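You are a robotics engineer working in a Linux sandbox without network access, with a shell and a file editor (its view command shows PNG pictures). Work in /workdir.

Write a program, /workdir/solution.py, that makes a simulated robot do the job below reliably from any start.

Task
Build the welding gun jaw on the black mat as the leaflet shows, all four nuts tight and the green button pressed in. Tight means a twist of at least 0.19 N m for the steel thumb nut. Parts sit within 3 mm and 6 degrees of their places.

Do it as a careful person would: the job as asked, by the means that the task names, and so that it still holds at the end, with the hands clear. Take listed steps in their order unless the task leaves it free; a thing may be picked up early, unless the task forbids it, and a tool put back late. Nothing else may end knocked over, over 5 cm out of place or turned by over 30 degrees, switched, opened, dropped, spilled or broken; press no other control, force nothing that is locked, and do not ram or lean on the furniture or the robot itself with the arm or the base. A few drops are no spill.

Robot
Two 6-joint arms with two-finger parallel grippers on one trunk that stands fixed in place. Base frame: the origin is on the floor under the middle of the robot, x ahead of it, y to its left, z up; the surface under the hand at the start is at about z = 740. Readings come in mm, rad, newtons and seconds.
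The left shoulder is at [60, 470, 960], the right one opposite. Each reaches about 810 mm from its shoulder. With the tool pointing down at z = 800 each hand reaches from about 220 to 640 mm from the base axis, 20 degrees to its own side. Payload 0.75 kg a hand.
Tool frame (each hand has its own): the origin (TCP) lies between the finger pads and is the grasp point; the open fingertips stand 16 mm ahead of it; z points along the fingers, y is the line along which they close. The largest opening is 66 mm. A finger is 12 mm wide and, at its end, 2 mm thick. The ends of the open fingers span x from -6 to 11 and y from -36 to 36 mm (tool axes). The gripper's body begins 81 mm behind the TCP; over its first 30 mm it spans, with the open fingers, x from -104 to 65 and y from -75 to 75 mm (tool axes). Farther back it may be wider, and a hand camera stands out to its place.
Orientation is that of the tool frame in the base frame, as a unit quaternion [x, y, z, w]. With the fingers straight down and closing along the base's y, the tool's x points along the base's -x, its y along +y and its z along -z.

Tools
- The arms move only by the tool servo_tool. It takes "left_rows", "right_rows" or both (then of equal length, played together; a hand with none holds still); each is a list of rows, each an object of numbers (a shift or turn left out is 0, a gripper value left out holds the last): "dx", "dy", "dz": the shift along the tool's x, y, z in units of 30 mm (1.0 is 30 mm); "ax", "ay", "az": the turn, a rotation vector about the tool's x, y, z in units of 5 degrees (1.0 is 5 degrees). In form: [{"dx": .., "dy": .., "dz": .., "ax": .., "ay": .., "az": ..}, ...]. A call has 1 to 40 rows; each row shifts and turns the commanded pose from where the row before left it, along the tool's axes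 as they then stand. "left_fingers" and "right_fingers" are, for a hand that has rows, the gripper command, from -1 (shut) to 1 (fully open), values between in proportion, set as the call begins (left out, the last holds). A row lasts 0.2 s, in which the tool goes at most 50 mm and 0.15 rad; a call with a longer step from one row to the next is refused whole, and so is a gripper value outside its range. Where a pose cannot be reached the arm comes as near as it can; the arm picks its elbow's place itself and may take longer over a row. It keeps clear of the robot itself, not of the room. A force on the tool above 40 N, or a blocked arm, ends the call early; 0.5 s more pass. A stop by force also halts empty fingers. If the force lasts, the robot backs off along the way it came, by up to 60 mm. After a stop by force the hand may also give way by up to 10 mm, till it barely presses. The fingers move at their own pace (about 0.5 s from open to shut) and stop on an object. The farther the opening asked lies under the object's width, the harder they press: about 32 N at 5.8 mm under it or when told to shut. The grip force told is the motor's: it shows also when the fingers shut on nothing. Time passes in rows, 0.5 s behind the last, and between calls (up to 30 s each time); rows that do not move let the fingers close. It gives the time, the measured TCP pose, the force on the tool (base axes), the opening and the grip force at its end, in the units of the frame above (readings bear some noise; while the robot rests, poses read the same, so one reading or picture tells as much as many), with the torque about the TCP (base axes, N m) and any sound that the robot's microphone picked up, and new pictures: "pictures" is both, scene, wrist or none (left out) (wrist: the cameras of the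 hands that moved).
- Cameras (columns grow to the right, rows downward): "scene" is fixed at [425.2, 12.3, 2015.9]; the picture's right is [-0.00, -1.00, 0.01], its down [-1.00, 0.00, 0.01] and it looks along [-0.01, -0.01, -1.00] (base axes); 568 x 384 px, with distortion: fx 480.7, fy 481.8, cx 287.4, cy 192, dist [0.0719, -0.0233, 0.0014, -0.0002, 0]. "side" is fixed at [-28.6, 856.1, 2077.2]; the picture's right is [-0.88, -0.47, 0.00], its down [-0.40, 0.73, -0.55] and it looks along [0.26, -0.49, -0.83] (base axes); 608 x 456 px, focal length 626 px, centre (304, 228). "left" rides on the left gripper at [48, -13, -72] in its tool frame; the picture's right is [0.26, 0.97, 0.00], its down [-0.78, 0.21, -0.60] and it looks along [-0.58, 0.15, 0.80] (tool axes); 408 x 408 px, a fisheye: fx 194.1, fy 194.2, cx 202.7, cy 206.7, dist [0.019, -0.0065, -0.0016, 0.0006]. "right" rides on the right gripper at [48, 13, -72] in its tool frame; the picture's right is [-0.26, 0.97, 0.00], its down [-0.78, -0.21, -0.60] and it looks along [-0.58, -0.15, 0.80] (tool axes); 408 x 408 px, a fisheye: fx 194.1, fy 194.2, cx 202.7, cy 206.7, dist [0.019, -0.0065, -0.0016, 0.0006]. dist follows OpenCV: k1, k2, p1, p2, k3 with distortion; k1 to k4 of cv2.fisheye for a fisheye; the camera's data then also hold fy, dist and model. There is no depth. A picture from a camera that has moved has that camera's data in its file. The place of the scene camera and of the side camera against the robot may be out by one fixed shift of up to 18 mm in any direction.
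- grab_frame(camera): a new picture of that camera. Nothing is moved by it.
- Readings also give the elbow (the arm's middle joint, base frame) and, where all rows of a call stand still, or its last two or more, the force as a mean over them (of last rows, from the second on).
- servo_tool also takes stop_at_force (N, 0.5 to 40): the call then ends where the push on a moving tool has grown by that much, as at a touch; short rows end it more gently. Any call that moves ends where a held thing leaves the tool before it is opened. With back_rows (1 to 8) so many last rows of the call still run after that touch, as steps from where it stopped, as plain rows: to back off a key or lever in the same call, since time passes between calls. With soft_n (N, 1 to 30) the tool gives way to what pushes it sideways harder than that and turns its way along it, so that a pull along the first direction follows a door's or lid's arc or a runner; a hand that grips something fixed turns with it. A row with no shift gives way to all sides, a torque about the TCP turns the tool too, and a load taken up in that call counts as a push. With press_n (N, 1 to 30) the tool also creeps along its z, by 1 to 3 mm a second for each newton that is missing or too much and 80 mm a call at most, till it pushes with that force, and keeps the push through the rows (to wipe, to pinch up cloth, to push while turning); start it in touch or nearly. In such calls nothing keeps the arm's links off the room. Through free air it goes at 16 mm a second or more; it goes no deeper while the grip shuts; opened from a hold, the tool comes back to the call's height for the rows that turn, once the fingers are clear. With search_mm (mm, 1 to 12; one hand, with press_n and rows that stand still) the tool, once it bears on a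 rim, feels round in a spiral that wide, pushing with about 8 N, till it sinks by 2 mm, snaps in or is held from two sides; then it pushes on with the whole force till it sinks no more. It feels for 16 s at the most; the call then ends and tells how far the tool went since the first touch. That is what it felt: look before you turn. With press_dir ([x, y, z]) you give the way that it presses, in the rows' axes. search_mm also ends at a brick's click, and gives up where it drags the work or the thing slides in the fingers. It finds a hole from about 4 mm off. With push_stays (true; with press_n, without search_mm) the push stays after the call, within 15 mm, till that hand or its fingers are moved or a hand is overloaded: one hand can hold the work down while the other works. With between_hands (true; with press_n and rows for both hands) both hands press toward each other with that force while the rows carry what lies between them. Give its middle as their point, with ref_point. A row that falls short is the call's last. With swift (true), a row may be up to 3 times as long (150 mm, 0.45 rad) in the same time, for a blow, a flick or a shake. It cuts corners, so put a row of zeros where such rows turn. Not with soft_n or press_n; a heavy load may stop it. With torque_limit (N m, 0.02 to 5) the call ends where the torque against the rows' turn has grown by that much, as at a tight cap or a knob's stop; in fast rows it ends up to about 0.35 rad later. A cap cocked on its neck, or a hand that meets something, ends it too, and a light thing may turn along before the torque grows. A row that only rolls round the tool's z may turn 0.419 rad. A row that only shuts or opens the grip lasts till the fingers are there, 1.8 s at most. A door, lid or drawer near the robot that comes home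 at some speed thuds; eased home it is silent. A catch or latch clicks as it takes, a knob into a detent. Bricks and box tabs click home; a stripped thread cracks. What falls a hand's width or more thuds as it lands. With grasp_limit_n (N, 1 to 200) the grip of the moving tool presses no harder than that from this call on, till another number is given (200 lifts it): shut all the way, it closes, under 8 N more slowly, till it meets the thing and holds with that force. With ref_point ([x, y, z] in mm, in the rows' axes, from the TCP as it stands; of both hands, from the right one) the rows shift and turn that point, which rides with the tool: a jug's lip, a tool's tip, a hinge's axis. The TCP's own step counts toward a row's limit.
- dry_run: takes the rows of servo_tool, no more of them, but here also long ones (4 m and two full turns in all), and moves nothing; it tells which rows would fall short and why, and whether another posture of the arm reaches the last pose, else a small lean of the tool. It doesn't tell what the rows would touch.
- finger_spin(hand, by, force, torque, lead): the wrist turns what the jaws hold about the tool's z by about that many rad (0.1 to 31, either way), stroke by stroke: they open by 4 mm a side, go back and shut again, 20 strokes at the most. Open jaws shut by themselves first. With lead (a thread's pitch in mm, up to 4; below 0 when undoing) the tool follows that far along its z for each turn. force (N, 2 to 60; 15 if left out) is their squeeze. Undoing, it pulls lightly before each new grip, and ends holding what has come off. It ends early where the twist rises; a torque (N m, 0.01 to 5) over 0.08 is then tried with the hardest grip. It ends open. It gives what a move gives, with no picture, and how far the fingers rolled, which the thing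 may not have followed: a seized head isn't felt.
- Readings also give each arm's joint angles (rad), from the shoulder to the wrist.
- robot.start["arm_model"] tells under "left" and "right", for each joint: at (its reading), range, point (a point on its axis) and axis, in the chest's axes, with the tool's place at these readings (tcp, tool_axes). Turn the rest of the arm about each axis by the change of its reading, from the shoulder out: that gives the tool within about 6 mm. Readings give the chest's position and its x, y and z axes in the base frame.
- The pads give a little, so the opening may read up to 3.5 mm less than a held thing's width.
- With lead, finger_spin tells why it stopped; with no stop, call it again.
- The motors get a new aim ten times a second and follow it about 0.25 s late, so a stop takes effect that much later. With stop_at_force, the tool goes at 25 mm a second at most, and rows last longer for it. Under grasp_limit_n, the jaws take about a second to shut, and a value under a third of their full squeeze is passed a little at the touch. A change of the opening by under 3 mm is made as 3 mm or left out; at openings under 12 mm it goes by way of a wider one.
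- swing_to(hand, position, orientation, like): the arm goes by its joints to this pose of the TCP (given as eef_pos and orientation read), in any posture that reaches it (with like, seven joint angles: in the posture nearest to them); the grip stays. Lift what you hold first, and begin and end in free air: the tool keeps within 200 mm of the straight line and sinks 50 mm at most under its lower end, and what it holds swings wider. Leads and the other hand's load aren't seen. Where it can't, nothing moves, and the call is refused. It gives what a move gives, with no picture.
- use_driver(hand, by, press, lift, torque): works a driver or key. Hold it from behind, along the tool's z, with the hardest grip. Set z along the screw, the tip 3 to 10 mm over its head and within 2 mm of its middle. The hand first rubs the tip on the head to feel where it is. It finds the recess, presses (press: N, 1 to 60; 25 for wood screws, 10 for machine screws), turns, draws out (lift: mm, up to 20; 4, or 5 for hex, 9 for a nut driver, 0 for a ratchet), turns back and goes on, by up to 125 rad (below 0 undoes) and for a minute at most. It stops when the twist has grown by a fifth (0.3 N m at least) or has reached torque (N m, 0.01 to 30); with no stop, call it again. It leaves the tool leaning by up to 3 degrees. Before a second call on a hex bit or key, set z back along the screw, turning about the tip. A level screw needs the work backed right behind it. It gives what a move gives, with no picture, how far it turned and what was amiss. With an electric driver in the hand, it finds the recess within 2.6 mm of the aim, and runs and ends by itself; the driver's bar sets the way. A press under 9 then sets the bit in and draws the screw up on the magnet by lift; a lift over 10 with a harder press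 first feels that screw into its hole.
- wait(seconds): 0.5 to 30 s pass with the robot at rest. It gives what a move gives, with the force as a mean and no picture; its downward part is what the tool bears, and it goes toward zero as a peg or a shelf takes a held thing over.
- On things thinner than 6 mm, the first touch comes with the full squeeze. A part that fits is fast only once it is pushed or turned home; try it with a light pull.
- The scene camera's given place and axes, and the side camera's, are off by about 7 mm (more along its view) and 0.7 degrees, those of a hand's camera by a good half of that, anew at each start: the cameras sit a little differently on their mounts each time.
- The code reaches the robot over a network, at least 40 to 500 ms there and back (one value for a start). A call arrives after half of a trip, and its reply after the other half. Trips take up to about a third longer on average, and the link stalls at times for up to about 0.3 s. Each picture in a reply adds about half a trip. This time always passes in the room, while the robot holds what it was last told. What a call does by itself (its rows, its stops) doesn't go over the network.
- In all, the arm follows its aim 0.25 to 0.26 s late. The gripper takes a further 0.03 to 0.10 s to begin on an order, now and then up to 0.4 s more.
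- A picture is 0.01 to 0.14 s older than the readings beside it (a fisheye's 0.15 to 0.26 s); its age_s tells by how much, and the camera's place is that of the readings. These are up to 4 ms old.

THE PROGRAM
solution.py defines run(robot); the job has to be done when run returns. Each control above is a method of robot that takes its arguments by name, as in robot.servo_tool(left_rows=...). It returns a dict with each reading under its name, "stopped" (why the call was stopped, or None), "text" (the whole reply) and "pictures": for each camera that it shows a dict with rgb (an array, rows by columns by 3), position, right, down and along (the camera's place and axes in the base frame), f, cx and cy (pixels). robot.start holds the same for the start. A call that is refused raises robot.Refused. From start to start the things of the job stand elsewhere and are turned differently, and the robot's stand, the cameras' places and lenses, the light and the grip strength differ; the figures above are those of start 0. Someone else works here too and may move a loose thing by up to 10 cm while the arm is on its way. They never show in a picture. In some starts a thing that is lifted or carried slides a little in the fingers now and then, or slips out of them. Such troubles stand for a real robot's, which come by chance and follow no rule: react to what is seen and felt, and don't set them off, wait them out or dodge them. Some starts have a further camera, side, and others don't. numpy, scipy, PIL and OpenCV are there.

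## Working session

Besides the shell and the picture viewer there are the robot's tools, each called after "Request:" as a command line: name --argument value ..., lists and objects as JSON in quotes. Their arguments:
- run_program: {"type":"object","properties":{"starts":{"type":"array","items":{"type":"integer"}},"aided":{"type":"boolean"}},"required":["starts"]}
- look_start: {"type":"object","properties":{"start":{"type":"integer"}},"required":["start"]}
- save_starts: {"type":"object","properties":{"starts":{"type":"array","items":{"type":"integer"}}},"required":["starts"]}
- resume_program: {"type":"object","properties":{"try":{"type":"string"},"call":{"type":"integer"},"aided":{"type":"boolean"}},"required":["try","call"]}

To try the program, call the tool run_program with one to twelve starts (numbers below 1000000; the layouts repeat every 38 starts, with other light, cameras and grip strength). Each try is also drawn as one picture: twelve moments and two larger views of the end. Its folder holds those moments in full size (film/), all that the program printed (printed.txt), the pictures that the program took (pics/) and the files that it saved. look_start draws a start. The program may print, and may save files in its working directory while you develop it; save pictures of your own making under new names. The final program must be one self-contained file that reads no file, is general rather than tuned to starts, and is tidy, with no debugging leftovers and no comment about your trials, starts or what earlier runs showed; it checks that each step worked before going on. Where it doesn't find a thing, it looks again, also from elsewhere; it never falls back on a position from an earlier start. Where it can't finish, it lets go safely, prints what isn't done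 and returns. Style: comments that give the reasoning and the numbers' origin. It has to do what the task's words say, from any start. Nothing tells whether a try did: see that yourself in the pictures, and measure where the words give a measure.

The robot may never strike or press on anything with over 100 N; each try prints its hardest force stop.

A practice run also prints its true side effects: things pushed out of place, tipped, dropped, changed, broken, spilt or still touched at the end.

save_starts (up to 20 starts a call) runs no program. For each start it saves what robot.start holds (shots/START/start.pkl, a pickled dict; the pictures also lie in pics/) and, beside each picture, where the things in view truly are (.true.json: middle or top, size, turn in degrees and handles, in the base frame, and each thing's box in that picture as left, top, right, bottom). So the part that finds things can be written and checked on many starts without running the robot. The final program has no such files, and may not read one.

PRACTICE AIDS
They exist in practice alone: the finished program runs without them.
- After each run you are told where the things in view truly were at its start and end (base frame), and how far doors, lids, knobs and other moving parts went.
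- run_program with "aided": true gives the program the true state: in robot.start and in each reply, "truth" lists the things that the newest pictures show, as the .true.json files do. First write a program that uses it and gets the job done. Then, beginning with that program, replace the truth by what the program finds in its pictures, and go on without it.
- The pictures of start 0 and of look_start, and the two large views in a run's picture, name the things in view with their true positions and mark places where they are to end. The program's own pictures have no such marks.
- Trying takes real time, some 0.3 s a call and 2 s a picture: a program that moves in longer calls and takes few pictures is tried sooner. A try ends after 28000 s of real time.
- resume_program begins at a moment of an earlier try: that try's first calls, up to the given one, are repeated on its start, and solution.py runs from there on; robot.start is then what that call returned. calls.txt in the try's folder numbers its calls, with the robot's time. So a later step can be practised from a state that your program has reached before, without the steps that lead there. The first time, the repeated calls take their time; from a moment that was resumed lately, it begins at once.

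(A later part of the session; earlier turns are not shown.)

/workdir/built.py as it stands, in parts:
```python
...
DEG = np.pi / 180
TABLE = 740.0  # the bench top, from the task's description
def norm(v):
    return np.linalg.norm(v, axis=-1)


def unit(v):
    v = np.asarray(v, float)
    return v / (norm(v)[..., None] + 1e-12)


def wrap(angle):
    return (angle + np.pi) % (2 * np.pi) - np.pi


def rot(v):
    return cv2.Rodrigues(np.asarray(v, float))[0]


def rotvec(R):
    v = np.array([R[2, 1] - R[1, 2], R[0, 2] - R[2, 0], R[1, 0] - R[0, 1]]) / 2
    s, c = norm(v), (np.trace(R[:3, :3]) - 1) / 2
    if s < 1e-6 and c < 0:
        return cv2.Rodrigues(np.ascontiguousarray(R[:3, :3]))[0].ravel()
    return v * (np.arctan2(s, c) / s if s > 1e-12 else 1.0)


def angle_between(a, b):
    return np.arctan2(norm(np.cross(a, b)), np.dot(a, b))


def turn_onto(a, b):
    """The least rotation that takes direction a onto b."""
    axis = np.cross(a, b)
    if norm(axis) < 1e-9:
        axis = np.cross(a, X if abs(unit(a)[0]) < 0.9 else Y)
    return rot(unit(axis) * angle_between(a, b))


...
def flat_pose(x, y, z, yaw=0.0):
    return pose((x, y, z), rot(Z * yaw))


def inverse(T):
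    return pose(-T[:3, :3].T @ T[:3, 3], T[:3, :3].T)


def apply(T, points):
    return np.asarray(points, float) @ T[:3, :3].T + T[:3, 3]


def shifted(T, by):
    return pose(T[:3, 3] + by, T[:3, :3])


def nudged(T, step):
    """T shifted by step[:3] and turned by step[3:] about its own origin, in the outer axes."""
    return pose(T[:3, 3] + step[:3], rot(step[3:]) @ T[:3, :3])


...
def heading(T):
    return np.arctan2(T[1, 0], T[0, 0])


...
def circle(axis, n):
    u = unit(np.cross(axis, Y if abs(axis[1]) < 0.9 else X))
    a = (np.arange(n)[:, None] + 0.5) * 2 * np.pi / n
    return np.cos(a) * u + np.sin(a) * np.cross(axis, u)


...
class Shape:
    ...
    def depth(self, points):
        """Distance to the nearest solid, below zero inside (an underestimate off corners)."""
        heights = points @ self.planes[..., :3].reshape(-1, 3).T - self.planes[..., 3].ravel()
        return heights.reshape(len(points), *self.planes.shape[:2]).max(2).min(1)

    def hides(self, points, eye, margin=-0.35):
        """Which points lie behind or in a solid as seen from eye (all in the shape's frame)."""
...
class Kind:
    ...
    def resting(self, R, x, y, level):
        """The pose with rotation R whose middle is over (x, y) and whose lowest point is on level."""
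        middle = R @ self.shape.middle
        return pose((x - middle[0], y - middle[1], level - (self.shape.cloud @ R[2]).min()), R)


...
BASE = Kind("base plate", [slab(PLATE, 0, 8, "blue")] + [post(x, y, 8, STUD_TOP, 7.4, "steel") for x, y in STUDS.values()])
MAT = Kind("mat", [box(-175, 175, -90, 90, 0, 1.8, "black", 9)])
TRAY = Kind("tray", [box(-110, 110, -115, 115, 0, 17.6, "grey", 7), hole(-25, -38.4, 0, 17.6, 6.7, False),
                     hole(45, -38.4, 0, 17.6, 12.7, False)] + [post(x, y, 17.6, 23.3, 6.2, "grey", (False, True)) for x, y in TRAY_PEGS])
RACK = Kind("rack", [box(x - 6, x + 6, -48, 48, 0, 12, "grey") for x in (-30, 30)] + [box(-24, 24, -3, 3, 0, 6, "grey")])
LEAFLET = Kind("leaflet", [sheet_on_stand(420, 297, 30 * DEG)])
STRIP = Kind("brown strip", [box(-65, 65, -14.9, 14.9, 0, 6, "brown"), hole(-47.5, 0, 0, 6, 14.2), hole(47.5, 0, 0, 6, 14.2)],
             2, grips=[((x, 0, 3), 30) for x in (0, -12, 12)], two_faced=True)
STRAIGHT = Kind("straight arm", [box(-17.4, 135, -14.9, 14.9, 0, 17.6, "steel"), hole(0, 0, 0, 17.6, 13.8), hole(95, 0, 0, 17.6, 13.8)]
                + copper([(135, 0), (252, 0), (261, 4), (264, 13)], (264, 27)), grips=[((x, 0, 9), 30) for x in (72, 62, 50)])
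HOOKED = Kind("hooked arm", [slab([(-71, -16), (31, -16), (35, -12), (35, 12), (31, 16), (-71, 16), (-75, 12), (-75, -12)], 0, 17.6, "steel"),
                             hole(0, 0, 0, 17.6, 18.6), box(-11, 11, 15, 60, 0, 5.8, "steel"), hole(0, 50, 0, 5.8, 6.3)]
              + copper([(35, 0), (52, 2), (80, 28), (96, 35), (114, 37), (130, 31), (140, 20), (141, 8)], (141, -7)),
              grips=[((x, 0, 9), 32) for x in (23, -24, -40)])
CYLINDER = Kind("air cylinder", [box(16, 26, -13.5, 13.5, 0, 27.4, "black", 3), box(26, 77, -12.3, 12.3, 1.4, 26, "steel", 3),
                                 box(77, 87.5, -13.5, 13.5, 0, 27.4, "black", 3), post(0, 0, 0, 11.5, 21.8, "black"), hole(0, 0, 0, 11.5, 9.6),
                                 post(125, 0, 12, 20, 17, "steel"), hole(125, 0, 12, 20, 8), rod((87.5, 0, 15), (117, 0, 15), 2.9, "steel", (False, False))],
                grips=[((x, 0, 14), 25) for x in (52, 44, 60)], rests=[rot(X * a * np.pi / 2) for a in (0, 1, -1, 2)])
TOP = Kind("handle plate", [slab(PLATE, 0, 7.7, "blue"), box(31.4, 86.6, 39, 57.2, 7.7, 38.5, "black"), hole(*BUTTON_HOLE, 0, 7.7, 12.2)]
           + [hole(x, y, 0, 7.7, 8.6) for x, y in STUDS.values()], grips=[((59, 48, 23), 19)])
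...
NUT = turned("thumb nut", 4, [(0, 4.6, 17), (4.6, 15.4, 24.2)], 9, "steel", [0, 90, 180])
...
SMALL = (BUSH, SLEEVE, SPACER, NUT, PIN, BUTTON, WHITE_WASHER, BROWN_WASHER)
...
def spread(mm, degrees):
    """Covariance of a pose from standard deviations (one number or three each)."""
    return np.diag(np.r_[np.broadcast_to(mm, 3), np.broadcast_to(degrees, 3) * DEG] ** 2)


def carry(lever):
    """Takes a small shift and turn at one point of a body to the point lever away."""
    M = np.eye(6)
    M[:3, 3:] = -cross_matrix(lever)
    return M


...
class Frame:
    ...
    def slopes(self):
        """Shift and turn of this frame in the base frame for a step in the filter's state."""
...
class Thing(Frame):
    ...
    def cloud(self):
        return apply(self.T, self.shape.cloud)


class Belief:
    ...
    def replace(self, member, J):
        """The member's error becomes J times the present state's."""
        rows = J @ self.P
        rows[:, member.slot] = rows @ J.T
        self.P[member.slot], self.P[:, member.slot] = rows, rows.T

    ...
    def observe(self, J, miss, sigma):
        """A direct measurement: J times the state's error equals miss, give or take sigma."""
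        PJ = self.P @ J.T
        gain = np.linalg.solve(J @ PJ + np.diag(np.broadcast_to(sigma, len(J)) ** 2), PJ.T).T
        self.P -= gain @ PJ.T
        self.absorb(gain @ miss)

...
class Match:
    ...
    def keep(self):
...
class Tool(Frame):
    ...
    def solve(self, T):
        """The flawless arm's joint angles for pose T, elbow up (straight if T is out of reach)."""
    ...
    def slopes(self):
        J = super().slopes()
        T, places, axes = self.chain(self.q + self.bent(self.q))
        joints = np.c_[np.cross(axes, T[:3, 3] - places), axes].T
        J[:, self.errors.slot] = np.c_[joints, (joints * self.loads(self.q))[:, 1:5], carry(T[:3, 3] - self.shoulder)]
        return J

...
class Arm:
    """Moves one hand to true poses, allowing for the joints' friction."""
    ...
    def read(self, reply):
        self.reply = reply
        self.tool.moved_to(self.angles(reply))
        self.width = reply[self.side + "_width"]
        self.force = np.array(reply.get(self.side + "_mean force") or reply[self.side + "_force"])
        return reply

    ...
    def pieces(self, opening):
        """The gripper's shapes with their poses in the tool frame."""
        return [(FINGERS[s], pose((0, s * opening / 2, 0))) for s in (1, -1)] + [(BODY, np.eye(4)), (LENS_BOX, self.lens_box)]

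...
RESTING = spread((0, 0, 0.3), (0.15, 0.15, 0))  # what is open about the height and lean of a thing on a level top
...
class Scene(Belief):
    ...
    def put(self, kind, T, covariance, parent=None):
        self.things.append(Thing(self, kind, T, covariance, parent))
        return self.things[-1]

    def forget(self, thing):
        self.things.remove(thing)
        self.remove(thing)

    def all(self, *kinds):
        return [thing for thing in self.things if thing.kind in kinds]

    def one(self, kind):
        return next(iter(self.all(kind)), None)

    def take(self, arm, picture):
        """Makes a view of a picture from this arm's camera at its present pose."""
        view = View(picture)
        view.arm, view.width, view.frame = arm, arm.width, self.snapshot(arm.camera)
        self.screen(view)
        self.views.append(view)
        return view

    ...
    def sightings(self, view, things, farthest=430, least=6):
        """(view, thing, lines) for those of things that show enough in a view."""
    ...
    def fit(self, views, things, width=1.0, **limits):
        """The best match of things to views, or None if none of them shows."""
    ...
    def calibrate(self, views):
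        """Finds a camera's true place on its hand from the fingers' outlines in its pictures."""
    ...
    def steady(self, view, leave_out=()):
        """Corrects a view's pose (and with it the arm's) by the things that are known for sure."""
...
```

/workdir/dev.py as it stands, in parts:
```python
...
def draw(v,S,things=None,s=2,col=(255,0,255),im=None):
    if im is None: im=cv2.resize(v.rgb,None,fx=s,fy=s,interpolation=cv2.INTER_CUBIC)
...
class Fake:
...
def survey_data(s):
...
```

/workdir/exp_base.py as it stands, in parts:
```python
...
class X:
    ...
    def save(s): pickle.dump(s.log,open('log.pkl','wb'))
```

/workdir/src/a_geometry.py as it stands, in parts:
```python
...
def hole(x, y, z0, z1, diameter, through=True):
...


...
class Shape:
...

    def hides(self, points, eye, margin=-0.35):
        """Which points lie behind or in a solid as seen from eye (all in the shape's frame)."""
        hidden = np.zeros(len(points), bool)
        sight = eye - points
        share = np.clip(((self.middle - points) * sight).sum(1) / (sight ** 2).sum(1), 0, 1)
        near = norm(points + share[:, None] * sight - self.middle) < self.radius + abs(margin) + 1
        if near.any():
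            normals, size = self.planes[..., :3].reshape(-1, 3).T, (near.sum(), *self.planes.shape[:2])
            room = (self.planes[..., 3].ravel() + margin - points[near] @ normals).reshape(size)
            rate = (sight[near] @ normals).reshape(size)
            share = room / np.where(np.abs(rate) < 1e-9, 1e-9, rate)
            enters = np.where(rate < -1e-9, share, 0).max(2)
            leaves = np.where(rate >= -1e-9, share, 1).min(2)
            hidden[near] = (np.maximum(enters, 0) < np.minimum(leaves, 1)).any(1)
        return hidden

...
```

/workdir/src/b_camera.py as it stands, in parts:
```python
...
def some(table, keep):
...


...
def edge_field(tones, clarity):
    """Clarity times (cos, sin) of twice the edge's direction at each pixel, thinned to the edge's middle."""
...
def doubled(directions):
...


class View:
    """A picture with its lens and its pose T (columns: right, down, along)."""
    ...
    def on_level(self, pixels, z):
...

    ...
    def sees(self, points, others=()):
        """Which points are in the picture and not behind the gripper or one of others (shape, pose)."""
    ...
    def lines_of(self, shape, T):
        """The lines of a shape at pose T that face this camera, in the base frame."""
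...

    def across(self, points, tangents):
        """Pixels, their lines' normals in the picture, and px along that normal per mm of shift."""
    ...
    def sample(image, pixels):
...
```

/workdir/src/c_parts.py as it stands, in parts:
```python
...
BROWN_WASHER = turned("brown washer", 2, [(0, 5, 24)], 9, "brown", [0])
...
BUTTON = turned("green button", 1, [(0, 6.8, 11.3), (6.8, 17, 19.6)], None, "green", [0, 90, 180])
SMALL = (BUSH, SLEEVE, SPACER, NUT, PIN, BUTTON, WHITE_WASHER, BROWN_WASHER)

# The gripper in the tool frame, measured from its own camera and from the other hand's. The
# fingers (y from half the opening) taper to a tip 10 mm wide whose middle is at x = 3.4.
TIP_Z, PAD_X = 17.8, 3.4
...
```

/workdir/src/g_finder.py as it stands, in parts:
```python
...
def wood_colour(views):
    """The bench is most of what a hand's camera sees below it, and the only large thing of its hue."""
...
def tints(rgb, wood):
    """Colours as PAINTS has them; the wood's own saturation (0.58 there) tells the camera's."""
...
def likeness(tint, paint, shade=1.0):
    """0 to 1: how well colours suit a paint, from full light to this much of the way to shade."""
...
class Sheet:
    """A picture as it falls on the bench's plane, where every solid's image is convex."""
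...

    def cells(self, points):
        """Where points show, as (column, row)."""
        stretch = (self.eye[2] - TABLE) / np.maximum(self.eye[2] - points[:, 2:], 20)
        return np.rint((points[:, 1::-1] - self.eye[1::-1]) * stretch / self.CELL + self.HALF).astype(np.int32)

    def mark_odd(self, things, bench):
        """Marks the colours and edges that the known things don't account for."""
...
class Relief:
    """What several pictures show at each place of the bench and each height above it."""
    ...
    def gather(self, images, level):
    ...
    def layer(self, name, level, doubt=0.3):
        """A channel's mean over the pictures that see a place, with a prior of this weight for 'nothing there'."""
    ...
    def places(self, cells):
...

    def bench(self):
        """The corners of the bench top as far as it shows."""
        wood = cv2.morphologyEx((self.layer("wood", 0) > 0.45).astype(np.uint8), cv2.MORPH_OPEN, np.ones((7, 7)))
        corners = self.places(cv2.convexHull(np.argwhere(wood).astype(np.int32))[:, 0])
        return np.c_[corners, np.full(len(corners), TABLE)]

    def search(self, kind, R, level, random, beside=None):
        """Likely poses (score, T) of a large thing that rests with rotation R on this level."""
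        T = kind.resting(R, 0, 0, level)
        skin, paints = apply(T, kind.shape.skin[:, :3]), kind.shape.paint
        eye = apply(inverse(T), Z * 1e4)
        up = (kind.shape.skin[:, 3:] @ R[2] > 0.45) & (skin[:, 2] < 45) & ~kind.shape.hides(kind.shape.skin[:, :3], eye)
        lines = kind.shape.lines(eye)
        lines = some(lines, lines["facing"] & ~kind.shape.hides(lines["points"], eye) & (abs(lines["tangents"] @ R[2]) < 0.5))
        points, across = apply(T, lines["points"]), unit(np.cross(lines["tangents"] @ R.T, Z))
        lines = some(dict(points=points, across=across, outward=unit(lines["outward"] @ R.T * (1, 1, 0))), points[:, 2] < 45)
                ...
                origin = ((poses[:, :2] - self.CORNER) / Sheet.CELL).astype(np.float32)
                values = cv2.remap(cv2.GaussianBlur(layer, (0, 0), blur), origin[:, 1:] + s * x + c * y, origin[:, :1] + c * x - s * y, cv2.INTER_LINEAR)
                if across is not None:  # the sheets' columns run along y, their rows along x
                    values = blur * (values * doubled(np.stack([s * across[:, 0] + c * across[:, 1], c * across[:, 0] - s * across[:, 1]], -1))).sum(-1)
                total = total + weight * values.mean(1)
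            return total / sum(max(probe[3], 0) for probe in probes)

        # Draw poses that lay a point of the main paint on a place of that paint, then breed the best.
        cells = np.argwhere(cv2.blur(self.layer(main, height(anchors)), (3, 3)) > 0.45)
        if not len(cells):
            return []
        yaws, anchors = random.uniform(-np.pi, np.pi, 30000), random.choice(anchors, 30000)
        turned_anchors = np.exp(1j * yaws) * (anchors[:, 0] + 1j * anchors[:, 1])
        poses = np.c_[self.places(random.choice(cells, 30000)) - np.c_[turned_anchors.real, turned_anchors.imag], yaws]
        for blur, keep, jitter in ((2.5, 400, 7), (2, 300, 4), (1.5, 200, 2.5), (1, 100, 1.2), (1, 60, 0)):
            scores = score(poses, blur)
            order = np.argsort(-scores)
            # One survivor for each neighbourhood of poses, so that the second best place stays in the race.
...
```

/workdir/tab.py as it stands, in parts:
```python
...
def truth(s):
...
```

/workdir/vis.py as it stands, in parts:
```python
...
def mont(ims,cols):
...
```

```bash
cd /workdir; python3 - <<'E'
p='/workdir/src/g_finder.py';s=open(p).read()
s=s.replace('''    def search(self, kind, R, level, random, beside=None):
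        """Likely poses (score, T) of a large thing that rests with rotation R on this level."""''','''    def search(self, kind, R, level, random, known, beside=None):
        """Likely poses (score, T) of a large thing that rests with rotation R on this level, off the known things."""''')
s=s.replace('''        cells = np.argwhere(cv2.blur(self.layer(main, height(anchors)), (3, 3)) > 0.45)
''','''        likely = (cv2.blur(self.layer(main, height(anchors)), (3, 3)) > 0.45).astype(np.uint8)
        bench = np.zeros_like(likely)
        cv2.fillConvexPoly(bench, self.cells(self.bench()), 1)
        for thing in known:
            for piece in thing.shape.pieces if thing.kind is not MAT else ():
                if piece.paint == main or thing.kind in (TRAY, LEAFLET) and piece is thing.shape.pieces[0]:
                    cv2.fillConvexPoly(likely, cv2.convexHull(self.cells(apply(thing.T, piece.creases[:, :3] if len(piece.creases) else piece.skin[:, :3]))), 0)
        cells = np.argwhere(likely & bench)
''')
s=s.replace('''    def bench(self):''','''    def cells(self, points):
        return np.rint((points[:, 1::-1] - self.CORNER[::-1]) / Sheet.CELL).astype(np.int32)

    def bench(self):''')
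s+='''

class Glance:
    """The part of a picture round one place, for trying out what small thing might be there."""
    HALF, PLAY = 44, 12

    def __init__(self, sheet, place):
        view = self.view = sheet.view
        self.scale = min(1.0, 1.1 * norm(place - view.eye) / view.focal[0])  # close pictures are scaled down to about 1 px a mm
        self.centre = view.pixels(place)
        steps = np.arange(-self.HALF, self.HALF + 1) / self.scale
        pixels = (self.centre + np.stack(np.meshgrid(steps, steps), -1)).astype(np.float32)
        rgb = cv2.remap(view.rgb, pixels, None, cv2.INTER_LINEAR)
        self.tint = tints(rgb, view.arm.wood)
        self.edges = cv2.GaussianBlur(edge_field(rgb.astype(np.float32) @ View.MIX.T, view.clarity), (3, 3), 0.5)
        cells = ((view.on_level(pixels, TABLE) - sheet.eye)[..., 1::-1] / Sheet.CELL + Sheet.HALF).astype(np.float32)
        self.odd = cv2.remap(cv2.dilate(sheet.odd, np.ones((2, 2))), cells, None, cv2.INTER_LINEAR)
        self.free = cv2.remap(sheet.weight, cells, None, cv2.INTER_NEAREST) > 0
        self.edges *= (self.free * (0.35 + 0.65 * cv2.dilate(self.odd, np.ones((5, 5)))))[..., None]
        self.paints = {}

    def spot(self, points):
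        return (self.view.pixels(points) - self.centre) * self.scale + self.HALF

    def paint(self, name):
        if name not in self.paints:
            # Bare metal mirrors its surroundings, so a wall that doesn't stand out says little against it.
            doubt = 0.15 if name == "steel" else 0.4
            fits = likeness(self.tint, name)
            self.paints[name] = ((fits * self.odd * (1 + doubt) - doubt - 0.5 * (1 - fits) * self.odd) * self.free).astype(np.float32)
        return self.paints[name]

    def merits(self, kind, T, shifts, others=()):
        """The evidence, in px of clear edge, for a thing of this kind at T shifted by each of shifts."""
        shape, view, eye = kind.shape, self.view, apply(inverse(T), self.view.eye)
        lines = view.lines_of(shape, T)
        skin, slant = apply(T, shape.skin[:, :3]), (shape.skin[:, 3:] * unit(eye - shape.skin[:, :3])).sum(1)
        points = np.vstack([lines["points"], skin])
        shown = np.r_[np.ones(len(lines["points"]), bool), slant > 0.25] & ~shape.hides(apply(inverse(T), points), eye)
        if others:
            shown[shown] = view.sees(points[shown], others)
        lines, facing = some(lines, shown[:len(lines["points"])]), shown[len(lines["points"]):]
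        per_mm = self.scale * view.focal[0] / norm(eye - shape.middle)
        _, normals, _ = view.across(lines["points"], lines["tangents"])
        lengths = 2.5 * per_mm * norm(np.cross(lines["tangents"], unit(lines["points"] - view.eye)))
        middle = apply(T, shape.middle)
        moves = (self.spot(middle + shifts) - self.spot(middle))[:, None]
        total = (((View.sample(self.edges, self.spot(lines["points"]) + moves) * doubled(normals)).sum(-1) - 0.14) * lengths).sum(1)
        if facing.any():
            area = cv2.contourArea(cv2.convexHull(self.spot(skin).astype(np.float32))) * facing.sum() / (slant > 0.25).sum()
            total += 0.13 * area * View.sample(self.paint(shape.paint[0]), self.spot(skin[facing]) + moves) @ (slant[facing] / slant[facing].sum())
        return total


class Finder(Scene):
    LOOSE = spread((3, 3, 2.5), (2.5, 2.5, 2))

    def settle(self, views):
        """Steadies the views that show known things, the most telling ones first."""
        sure = [thing for thing in self.things if thing.sure]
        amount = lambda view: sum(len(lines["points"]) for *_, lines in self.sightings(view, [t for t in sure if t not in view.used], 330))
        for count, view in sorted(((amount(view), view) for view in views), key=lambda pair: -pair[0]):
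            if count > 30:
                self.steady(view)

    def facing(self, thing, views, most=6):
        """The views that show most of a thing."""
        seen = [(sum(1 / norm(lines["points"] - view.eye) ** 2), view) for v in views for view, _, lines in self.sightings(v, [thing])]
        return [view for _, view in sorted(seen, key=lambda pair: -pair[0])[:most]]

    def find_base(self, views):
        """The first things to be found, in pictures whose poses are still several degrees off."""
        relief = Relief(views)
        rough = RESTING + spread((10, 10, 0), (0, 0, 3))
        mats, plates = relief.search(MAT, np.eye(3), 0, self.random, [], "wood"), relief.search(BASE, np.eye(3), 2, self.random, [], "black")
        if not mats or not plates:
            return False
        mat, tried = self.put(MAT, mats[0][1], rough), []
        for _, T in plates[:4]:
            plate = self.put(BASE, T, rough + spread((0, 0, 0.5), 0))
            shares = [(self.fit([view], [plate, mat]).share(plate), view) for view in self.facing(plate, views, 4)]
            tried.append((np.mean([share for share, _ in shares]), T, max(shares, key=lambda pair: pair[0])[1]))
            self.forget(plate)
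        share, T, view = max(tried, key=lambda entry: entry[0])
        plate = self.put(BASE, T, rough + spread((0, 0, 0.5), 0))
        if share > 0.55 and self.steady(view):
            self.settle([other for other in views if other.arm is view.arm])
            return True
        self.forget(plate), self.forget(mat)
        return False

    def level_out(self, thing, level):
        """Tells the filter that a thing lies level at this height, if its pose agrees with that."""
        R = thing.T[:3, :3]
        up = min((rest[2] for rest in thing.kind.rests), key=lambda up: angle_between(R @ up, Z))
        tilt = rotvec(turn_onto(R @ up, Z))
        lowest = thing.T[2, 3] + (thing.shape.cloud @ up).min()
        rows = thing.slopes()[2:5]
        miss, sigma = np.r_[TABLE + level - lowest, tilt[:2]], np.sqrt(np.diag(RESTING)[2:5])
        if miss @ np.linalg.solve(rows @ self.P @ rows.T + 4 * np.diag(sigma ** 2), miss) < 14:
            self.observe(rows, miss, sigma)
            return True
        return False

    def find_large(self, kind, relief, views):
        """Looks for one more thing of a large kind."""
        levels = (0, 12) if kind is STRIP else (0,)
        guesses = [(merit, level, T) for R in kind.rests for level in levels for merit, T in relief.search(kind, R, level, self.random, self.things)]
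        guesses.sort(key=lambda guess: -guess[0])
        tried = []
        for merit, level, T in guesses[:6]:
            if merit > max(0.15, 0.7 * guesses[0][0]):
                for covariance in (self.LOOSE, 9 * self.LOOSE):
                    thing = self.put(kind, T, covariance)
                    match = self.fit(self.facing(thing, views, 4), [thing])
                    self.forget(thing)
                    if match:
                        tried.append((match.share() + 0.6 * merit, match.share(), level, nudged(T, match.steps.reshape(-1, 6).mean(0))))
                    if not match or match.share() > 0.7:
                        break
        if not tried:
            return None
        _, share, level, T = max(tried, key=lambda entry: entry[0])
        if share < 0.55:
            return None
        thing = self.put(kind, T, self.LOOSE)
        match = self.fit(self.facing(thing, views, 6), [thing], 0.5)
        match.keep()
        thing.share = match.share()
        self.level_out(thing, level)
        return thing

    def find_leaflet(self, views):
        """It stands behind the mat and faces the robot; if it doesn't show well, it still counts as an obstacle."""
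        x, y = self.one(MAT).middle[:2]
        leaflet = self.put(LEAFLET, flat_pose(x + 192, y + 42, TABLE, -np.pi / 2), RESTING + spread((18, 18, 0), (0.5, 0.5, 2)))
        match = self.fit(self.facing(leaflet, views), [leaflet])
        leaflet.share = match.share() if match else 0
        if leaflet.share > 0.5:
            match.keep()
        leaflet.sure = False

    def supports(self, place, radius=9):
        """The heights above the bench of what a small thing at this place could stand on, or in."""
        around = np.vstack([place * (1, 1, 0), place * (1, 1, 0) + radius * circle(Z, 6)])
        heights = np.arange(62, -1, -0.5)
        column = (around[:, None] + (TABLE + heights[:, None]) * Z).reshape(-1, 3)
        solid = np.zeros(len(column), bool)
        levels = set()
        for thing in self.things:
            if thing.kind not in (LEAFLET, *SMALL) and norm((thing.middle - place)[:2]) < thing.shape.radius + radius:
                solid |= thing.shape.depth(apply(inverse(thing.T), column)) < 0
                for x, y, z0, z1, _ in thing.shape.bores:
                    if norm((apply(thing.T, (x, y, z1)) - place)[:2]) < radius:
                        levels |= {thing.T[2, 3] - TABLE + z for z in (z0, z0 + 5)}
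        solid[len(heights) - 1::len(heights)] = True
        levels |= set(heights[solid.reshape(len(around), -1).argmax(1)])
        levels = sorted(levels)
        return [level for k, level in enumerate(levels) if k == 0 or level - levels[k - 1] > 1.4]

    def oddities(self, relief, things):
        """Places (x, y, z) where all pictures show something that is not known, the clearest first."""
        bench = relief.bench()
        for sheet in relief.sheets:
            sheet.mark_odd(things, bench)
        levels, layers = (8, 16, 26, 36), []
        for level in levels:
            seen = relief.gather([sheet.weight * (1 - sheet.blind) for sheet in relief.sheets], level)
            odd = relief.gather([sheet.weight * cv2.GaussianBlur(sheet.odd, (0, 0), 2) for sheet in relief.sheets], level)
            layers.append(odd / (seen + 0.25))
        best, level = np.max(layers, 0), np.argmax(layers, 0)
        cells = np.argwhere((best >= cv2.dilate(best, np.ones((13, 13)))) & (best > 0.3))
        cells = cells[np.argsort(-best[tuple(cells.T)])[:40]]
        return [(best[tuple(cell)], np.r_[relief.places(cell), TABLE + levels[level[tuple(cell)]]]) for cell in cells]

    def guesses(self, glances, place, kinds):
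        """(merit, kind, T) for each way in which a thing of these kinds could be at a place, best first."""
        levels, found = self.supports(place), []
        grid = np.array(list(itertools.product(np.arange(-9, 9.1, 1.5), np.arange(-9, 9.1, 1.5), np.array(levels) - levels[0])))
        for kind in kinds:
            if sum(np.maximum(glance.paint(kind.shape.paint[0])[30:-30, 30:-30], 0).sum() for glance in glances) < 6 * len(glances):
                continue
            for R in kind.rests + ([rot(Y * a * DEG) for a in (35, 60, 120, 145)] if kind is NUT and len(levels) > 1 else []):
                yaws = [0] if abs(R[2, 2]) > 0.99 else np.arange(0, 180 if kind.two_faced else 360, 30) * DEG
                best = []
                for yaw in yaws:
                    T = kind.resting(rot(Z * yaw) @ R, *place[:2], TABLE + levels[0])
                    merits = sum(glance.merits(kind, T, grid) for glance in glances)
                    best.append((merits.max(), kind, shifted(T, grid[merits.argmax()])))
                found.append(max(best, key=lambda guess: guess[0]))
        return sorted(found, key=lambda guess: -guess[0])

    def identify(self, relief, place, kinds):
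        """What is at a place: (merit per picture, share of its lines seen, kind, T) for the likeliest answers."""
        others = [(t.shape, t.T) for t in self.things if t.kind is not MAT]
        around = place + 8 * np.vstack([circle(Z, 4), Z])
        sheets = [(sheet.view.sees(around, others).mean() ** 2 / norm(place - sheet.eye), sheet) for sheet in relief.sheets]
        sheets = [sheet for worth, sheet in sorted(sheets, key=lambda pair: -pair[0])[:4] if worth > 1 / 450]
        if not sheets:
            return []
        glances, answers = [Glance(sheet, place) for sheet in sheets], []
        guesses = self.guesses(glances, place, kinds)
        for merit, kind, T in guesses[:5]:
            if merit > 0.5 * max(guesses[0][0], 0):
                upright = abs(T[2, 2]) > 0.99
                thing = self.put(kind, T, about_middle(kind, T, spread((1.2, 1.2, 1.5), (2, 2, 0) if upright else 9)))
                match = self.fit([sheet.view for sheet in sheets], [thing], least=3)
                self.forget(thing)
                if match:
                    T = nudged(T, match.steps.reshape(-1, 6).mean(0))
                    merit = sum(glance.merits(kind, T, np.zeros((1, 3)), others)[0] for glance in glances)
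                    answers.append((merit / len(glances), match.share(), kind, T))
        return sorted(answers, key=lambda answer: -answer[0])


def about_middle(kind, T, covariance):
    """The covariance of a pose whose turns are about the thing's middle, not its origin."""
    M = carry(-T[:3, :3] @ kind.shape.middle)
    return M @ covariance @ M.T
'''
open(p,'w').write(s)
E
cat >> dev.py <<'E'
def big(s):
    d=survey_data(s);S=Finder();F=Fake(d['start']);arms={h:Arm(F,S,h) for h in('left','right')}
    for side,r in d['log']:
        arms[side].read(r);S.take(arms[side],r['pictures'][side])
    for a in arms.values():
        vs=[v for v in S.views if v.arm is a];a.wood=wood_colour(vs);S.calibrate(vs[:2])
    assert S.find_base(S.views)
    for kinds in ((TRAY,STRAIGHT,HOOKED),(TOP,STRIP,STRIP,CYLINDER,RACK)):
        R=Relief([v for v in S.views if v.used or kinds[0] is TOP])
        for k in kinds:
            if not S.find_large(k,R,S.views): print('   MISSING',k.name)
        S.settle(S.views)
    S.find_leaflet(S.views)
    return S,arms,d
E
cat > t18.py <<'E'
from dev import *
import tab
OFF={STRIP:('brown insulating strip',(0,0,3)),STRAIGHT:('straight copper arm',(127.5,7.5,9)),HOOKED:('hooked copper arm',(37.5,22,9)),CYLINDER:('small air cylinder',(61,0,14)),TOP:('blue handle plate',(61.5,51,20))}
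for s in map(int,sys.argv[1:]):
    t=time.time();S,arms,d=big(s);T=tab.truth(s);out=[]
    for th in S.things:
        if th.kind in OFF:
            n,o=OFF[th.kind];p=apply(th.T,o);tr=min((x for x in T if x['name']==n),key=lambda x:norm(x['centre']-p))
            out.append(f"{th.kind.name[:5]} {th.share:.2f} e{norm(p-tr['centre']):.0f} y{wrap(heading(th.T)-tr['yaw']*DEG)/DEG:.0f} t{angle_between(th.T[:3,2],Z)/DEG:.0f}")
    l=S.one(LEAFLET);r=S.one(RACK)
    print(s,f'{time.time()-t:.0f}s unused',[k for k,v in enumerate(S.views) if not v.used],f'tray {S.one(TRAY).share:.2f} leaf {l.share:.2f}',(l.T[:2,3]-S.one(MAT).middle[:2]).round(),round(heading(l.T)/DEG),'rack',r and (round(float(r.share),2),r.T[:2,3].round()),'\n    ',' | '.join(out))
E
(python3 t18.py 0 1 2 3 4 5 > /tmp/a.txt 2>&1 &  python3 t18.py 6 7 8 9 10 11 > /tmp/b.txt 2>&1; wait); cat /tmp/a.txt /tmp/b.txt
```

```text
   MISSING tray
   MISSING hooked arm
   MISSING rack
Traceback (most recent call last):
  File "/workdir/t18.py", line 11, in <module>
    print(s,f'{time.time()-t:.0f}s unused',[k for k,v in enumerate(S.views) if not v.used],f'tray {S.one(TRAY).share:.2f} leaf {l.share:.2f}',(l.T[:2,3]-S.one(MAT).middle[:2]).round(),round(heading(l.T)/DEG),'rack',r and (round(float(r.share),2),r.T[:2,3].round()),'\n    ',' | '.join(out))
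                                                                                                   ^^^^^^^^^^^^^^^^^
AttributeError: 'NoneType' object has no attribute 'share'
   MISSING rack
6 11s unused [9] tray 0.81 leaf 0.85 [173.   1.] -90 rack None 
     strai 0.92 e3 y0 t0 | hooke 0.86 e5 y1 t0 | handl 0.95 e1 y0 t0 | brown 0.88 e1 y0 t0 | brown 0.88 e1 y-180 t0 | air c 0.84 e1 y0 t0
   MISSING tray
   MISSING hooked arm
   MISSING rack
Traceback (most recent call last):
  File "/workdir/t18.py", line 11, in <module>
    print(s,f'{time.time()-t:.0f}s unused',[k for k,v in enumerate(S.views) if not v.used],f'tray {S.one(TRAY).share:.2f} leaf {l.share:.2f}',(l.T[:2,3]-S.one(MAT).middle[:2]).round(),round(heading(l.T)/DEG),'rack',r and (round(float(r.share),2),r.T[:2,3].round()),'\n    ',' | '.join(out))
                                                                                                   ^^^^^^^^^^^^^^^^^
AttributeError: 'NoneType' object has no attribute 'share'
```

```bash
cd /workdir; sed -i 's/R=Relief(\[v for v in S.views if v.used or kinds\[0\] is TOP\])/R=Relief([v for v in S.views if any(w.used for w in S.views if w.arm is v.arm)])/' dev.py; sed -i 's/^    assert S.find_base(S.views)/    assert S.find_base(S.views);S.settle(S.views)/' dev.py
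(python3 t18.py 0 1 2 3 4 5 > /tmp/a.txt 2>&1 &  python3 t18.py 6 7 8 9 10 11 > /tmp/b.txt 2>&1; wait); cat /tmp/a.txt /tmp/b.txt | cut -c1-200
```

```text
0 12s unused [9, 10] tray 0.78 leaf 0.94 [188.  37.] -88 rack (0.98, array([641., 204.])) 
     strai 0.92 e2 y0 t0 | hooke 0.87 e4 y-0 t0 | handl 0.86 e2 y0 t1 | brown 0.96 e1 y-180 t0 | brown 0.96 e1 y-180 t0 | air c 0.81 e1 y1 t0
1 13s unused [9, 10] tray 0.81 leaf 0.82 [194.  42.] -91 rack (0.97, array([535., 293.])) 
     strai 0.63 e7 y1 t6 | hooke 0.79 e2 y0 t0 | handl 0.88 e3 y0 t2 | brown 0.82 e3 y0 t2 | brown 0.85 e1 y180 t0 | air c 0.78 e3 y1 t2
2 13s unused [9] tray 0.86 leaf 0.75 [150.  15.] -89 rack (1.0, array([537., 287.])) 
     strai 0.87 e1 y0 t0 | hooke 0.86 e2 y0 t0 | handl 0.92 e1 y-0 t0 | brown 0.96 e1 y-180 t0 | brown 0.96 e1 y0 t0 | air c 0.87 e1 y-0 t0
3 13s unused [9] tray 0.83 leaf 0.92 [186.  32.] -88 rack (1.0, array([534., 333.])) 
     strai 0.82 e2 y1 t0 | hooke 0.85 e8 y1 t0 | handl 0.95 e5 y0 t0 | brown 0.85 e3 y-179 t0 | brown 0.85 e3 y-179 t0 | air c 0.84 e4 y1 t0
4 11s unused [9, 10] tray 0.84 leaf 0.94 [163.  20.] -94 rack (0.96, array([641., 200.])) 
     strai 0.92 e3 y1 t0 | hooke 0.93 e2 y0 t0 | handl 0.91 e5 y-0 t0 | brown 0.92 e3 y180 t0 | brown 0.92 e3 y-0 t0 | air c 0.86 e3 y0 t0
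5 12s unused [9] tray 0.87 leaf 0.26 [192.  42.] -90 rack (0.71, array([ 276., -319.])) 
     strai 0.90 e2 y-0 t0 | hooke 0.89 e2 y-0 t0 | handl 0.93 e5 y-0 t0 | brown 0.94 e5 y180 t0 | brown 0.94 e5 y-0 t0 | air c 0.86 e4 y-1 t90
   MISSING rack
6 12s unused [9] tray 0.81 leaf 0.86 [173.   1.] -90 rack None 
     strai 0.91 e2 y0 t0 | hooke 0.85 e5 y1 t0 | handl 0.95 e3 y0 t0 | brown 0.88 e1 y-180 t0 | brown 0.88 e1 y-180 t0 | air c 0.85 e3 y0 t0
   MISSING handle plate
7 12s unused [9] tray 0.83 leaf 0.68 [197.  24.] -96 rack (0.96, array([627., 288.])) 
     strai 0.90 e2 y-0 t0 | hooke 0.85 e4 y-0 t0 | brown 0.86 e2 y-180 t0 | brown 0.86 e2 y-180 t0 | air c 0.86 e2 y-0 t0
8 13s unused [9] tray 0.82 leaf 0.61 [133.  46.] -90 rack (0.96, array([535., 282.])) 
     strai 0.88 e1 y1 t2 | hooke 0.81 e3 y1 t0 | handl 0.89 e5 y1 t0 | brown 0.82 e4 y0 t0 | brown 0.82 e4 y-180 t0 | air c 0.82 e4 y0 t0
9 13s unused [9, 10] tray 0.84 leaf 0.76 [165.  27.] -89 rack (0.94, array([609., 180.])) 
     strai 0.92 e4 y-0 t0 | hooke 0.91 e6 y-1 t0 | handl 0.90 e7 y-1 t0 | brown 0.81 e5 y-1 t0 | brown 0.80 e5 y-1 t0 | air c 0.82 e5 y-0 t0
10 12s unused [9, 10] tray 0.84 leaf 0.83 [200. -11.] -88 rack (1.0, array([538., 231.])) 
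     strai 0.94 e2 y0 t0 | hooke 0.84 e1 y0 t0 | handl 0.93 e3 y-0 t0 | brown 0.92 e2 y180 t0 | brown 0.92 e2 y180 t0 | air c 0.88 e3 y-0 t0
   MISSING rack
11 12s unused [] tray 0.80 leaf 0.40 [192.  42.] -90 rack None 
     strai 0.90 e4 y0 t0 | hooke 0.90 e5 y-0 t0 | handl 0.94 e4 y0 t0 | brown 0.89 e4 y0 t0 | brown 0.88 e4 y-180 t0 | air c 0.84 e4 y-0 t0
```

```bash
cd /workdir; python3 - <<'E'
p='/workdir/src/g_finder.py';s=open(p).read()
a=s.index('    def find_large');b=s.index('    def supports')
s=s[:a]+'''    def overlap(self, kind, T, leave_out=()):
        """The share of a thing's surface that would lie inside known things."""
        points = apply(T, kind.shape.cloud[::1 + len(kind.shape.cloud) // 300])
        inside = np.zeros(len(points), bool)
        for thing in self.things:
            if thing not in leave_out and norm(thing.middle - apply(T, kind.shape.middle)) < thing.shape.radius + kind.shape.radius:
                inside |= thing.shape.sunk(apply(inverse(thing.T), points), 2.5)
        return inside.mean()

    def find_large(self, kind, relief, views):
        """Looks for one more thing of a large kind."""
        guesses = [(merit, level, T) for R in kind.rests for level in ((0, 12) if kind is STRIP else (0,))
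                   for merit, T in relief.search(kind, R, level, self.random, self.things, "wood" if kind is LEAFLET else None)]
        if kind is RACK:  # its strips hide most of it, but tell where it may be
            guesses += [(0.5, 0, flat_pose(*apply(strip.T, (0, y, 0))[:2], TABLE, heading(strip.T)))
                        for strip in self.all(STRIP) for y in (-29, 29) if strip.middle[2] > TABLE + 12]
        guesses = sorted((guess for guess in guesses if self.overlap(kind, guess[2]) < 0.12), key=lambda guess: -guess[0])
        views = [view for view in views if view.used] or views
        loose = self.LOOSE if kind in MOVABLE else RESTING + spread((4, 4, 0), (0, 0, 2))
        tried = []
        for merit, level, T in guesses[:6]:
            if merit > max(0.15, 0.7 * guesses[0][0]):
                for covariance in (loose, 9 * loose):
                    thing = self.put(kind, T, about_middle(kind, T, covariance))
                    match = self.fit(self.facing(thing, views, 4), [thing])
                    self.forget(thing)
                    if match:
                        tried.append((match.share() + 0.6 * merit, match.share(), level, nudged(T, match.steps.reshape(-1, 6).mean(0))))
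                    if not match or match.share() > 0.75:
                        break
        if not tried:
            return None
        _, share, level, T = max(tried, key=lambda entry: entry[0])
        if share < 0.55:
            return None
        thing = self.put(kind, T, about_middle(kind, T, loose))
        match = self.fit(self.facing(thing, views, 6), [thing], 0.5)
        match.keep()
        thing.share, thing.sure = match.share(), kind is not LEAFLET
        if kind in MOVABLE:
            self.level_out(thing, level)
        return thing

'''+s[b:]
open(p,'w').write(s)
p='/workdir/src/a_geometry.py';s=open(p).read()
s=s.replace('''    def hides(self''','''    def sunk(self, points, depth):
        """Which points lie at least this deep in a solid (below zero: that near to one), and not in a hole."""
        inside = self.depth(points) < -depth
        for x, y, _, _, radius in self.bores:
            inside &= norm(points[:, :2] - (x, y)) > radius + depth
        return inside

    def hides(self''')
open(p,'w').write(s)
p='/workdir/src/c_parts.py';s=open(p).read()
s=s.replace('''WHITE_WASHER, BROWN_WASHER)

''','''WHITE_WASHER, BROWN_WASHER)
MOVABLE = SMALL + (STRIP, STRAIGHT, HOOKED, CYLINDER, TOP)

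''')
open(p,'w').write(s)
E
sed -i 's/    S.find_leaflet(S.views)//; s/(TOP,STRIP,STRIP,CYLINDER,RACK)/(TOP,STRIP,STRIP,CYLINDER,RACK,LEAFLET)/' dev.py
sed -i 's/l=S.one(LEAFLET);/l=S.one(LEAFLET) or S.one(TRAY);/' t18.py
(python3 t18.py 1 3 5 6 > /tmp/a.txt 2>&1 &  python3 t18.py 7 8 10 11 > /tmp/b.txt 2>&1; wait); cat /tmp/a.txt /tmp/b.txt | cut -c1-200
```

```text
1 13s unused [9, 10] tray 0.85 leaf 0.85 [-89. 705.] 0 rack (0.65, array([ 324., -338.])) 
     strai 0.62 e6 y1 t6 | hooke 0.77 e2 y0 t0 | handl 0.85 e2 y-0 t2 | brown 0.81 e4 y-180 t2 | brown 0.81 e5 y0 t2 | air c 0.78 e4 y0 t2
   MISSING rack
3 14s unused [9] tray 0.84 leaf 0.78 [-258.  325.] 91 rack None 
     strai 0.82 e2 y1 t0 | hooke 0.86 e8 y1 t0 | handl 0.95 e5 y0 t0 | brown 0.85 e3 y1 t0 | brown 0.85 e3 y1 t0 | air c 0.85 e4 y1 t0
5 13s unused [9] tray 0.82 leaf 0.78 [-56. 706.] -1 rack (0.76, array([ 269., -320.])) 
     strai 0.90 e2 y-0 t0 | hooke 0.89 e1 y-0 t0 | handl 0.94 e5 y-0 t0 | brown 0.92 e5 y-180 t0 | brown 0.92 e5 y0 t0 | air c 0.87 e4 y-1 t90
   MISSING rack
6 14s unused [9] tray 0.84 leaf 0.75 [-90.  -6.] -90 rack None 
     strai 0.91 e2 y0 t0 | hooke 0.87 e5 y1 t0 | handl 0.94 e3 y0 t0 | brown 0.89 e1 y0 t0 | brown 0.89 e1 y-180 t0 | air c 0.85 e3 y0 t0
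   MISSING handle plate
   MISSING rack
7 14s unused [9] tray 0.83 leaf 0.88 [-254.  377.] 90 rack None 
     strai 0.88 e2 y-0 t0 | hooke 0.83 e4 y-0 t0 | brown 0.85 e2 y0 t0 | brown 0.85 e2 y-180 t0 | air c 0.83 e2 y-0 t0
   MISSING rack
8 14s unused [9] tray 0.82 leaf 0.88 [136.  46.] -89 rack None 
     strai 0.88 e1 y1 t2 | hooke 0.82 e3 y1 t0 | handl 0.88 e4 y1 t0 | brown 0.81 e3 y-180 t0 | brown 0.81 e3 y0 t0 | air c 0.79 e4 y0 t0
   MISSING rack
10 13s unused [9, 10] tray 0.85 leaf 0.84 [-70. 705.] 0 rack None 
     strai 0.94 e2 y0 t0 | hooke 0.84 e1 y0 t0 | handl 0.91 e4 y-0 t0 | brown 0.92 e2 y180 t0 | brown 0.92 e2 y180 t0 | air c 0.88 e3 y-0 t0
   MISSING rack
11 14s unused [] tray 0.81 leaf 0.78 [-254.  -38.] 90 rack None 
     strai 0.90 e4 y0 t2 | hooke 0.86 e5 y0 t0 | handl 0.92 e4 y0 t0 | brown 0.89 e4 y-180 t0 | brown 0.89 e4 y-180 t0 | air c 0.83 e4 y-0 t0
```

```bash
cd /workdir; cat > t19.py <<'E'
from dev import *
ims=[]
for spec in sys.argv[1:]:
    s,ks=spec.split(':');S,arms,d=big(int(s))
    for a in arms.values(): print(a.side,a.tool.errors.values[:10]/DEG)
    for k in map(int,ks.split(',')):
        im=draw(S.views[k],S,s=1.5)[:400];cv2.putText(im,f'{s}:{k}',(4,20),0,.7,(255,255,0),2);ims.append(im)
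vis.save('a',vis.mont(ims,3))
E
python3 t19.py 1:14,17,22,23 7:19,22
```

```text
   MISSING rack
left [-0.74  0.18  0.04  3.56  1.35 -0.9  -0.02  0.03  0.01  0.14]
right [-0.36  1.74 -0.    1.29  3.04 -4.48  0.07 -0.77 -0.    0.22]
   MISSING handle plate
   MISSING rack
left [-0.94  0.08 -0.78  2.96  0.02 -2.65  0.01  0.03  0.   -0.01]
right [-0.66  0.3  -0.29  1.85  0.91  2.61  0.   -0.19  0.    0.21]
```

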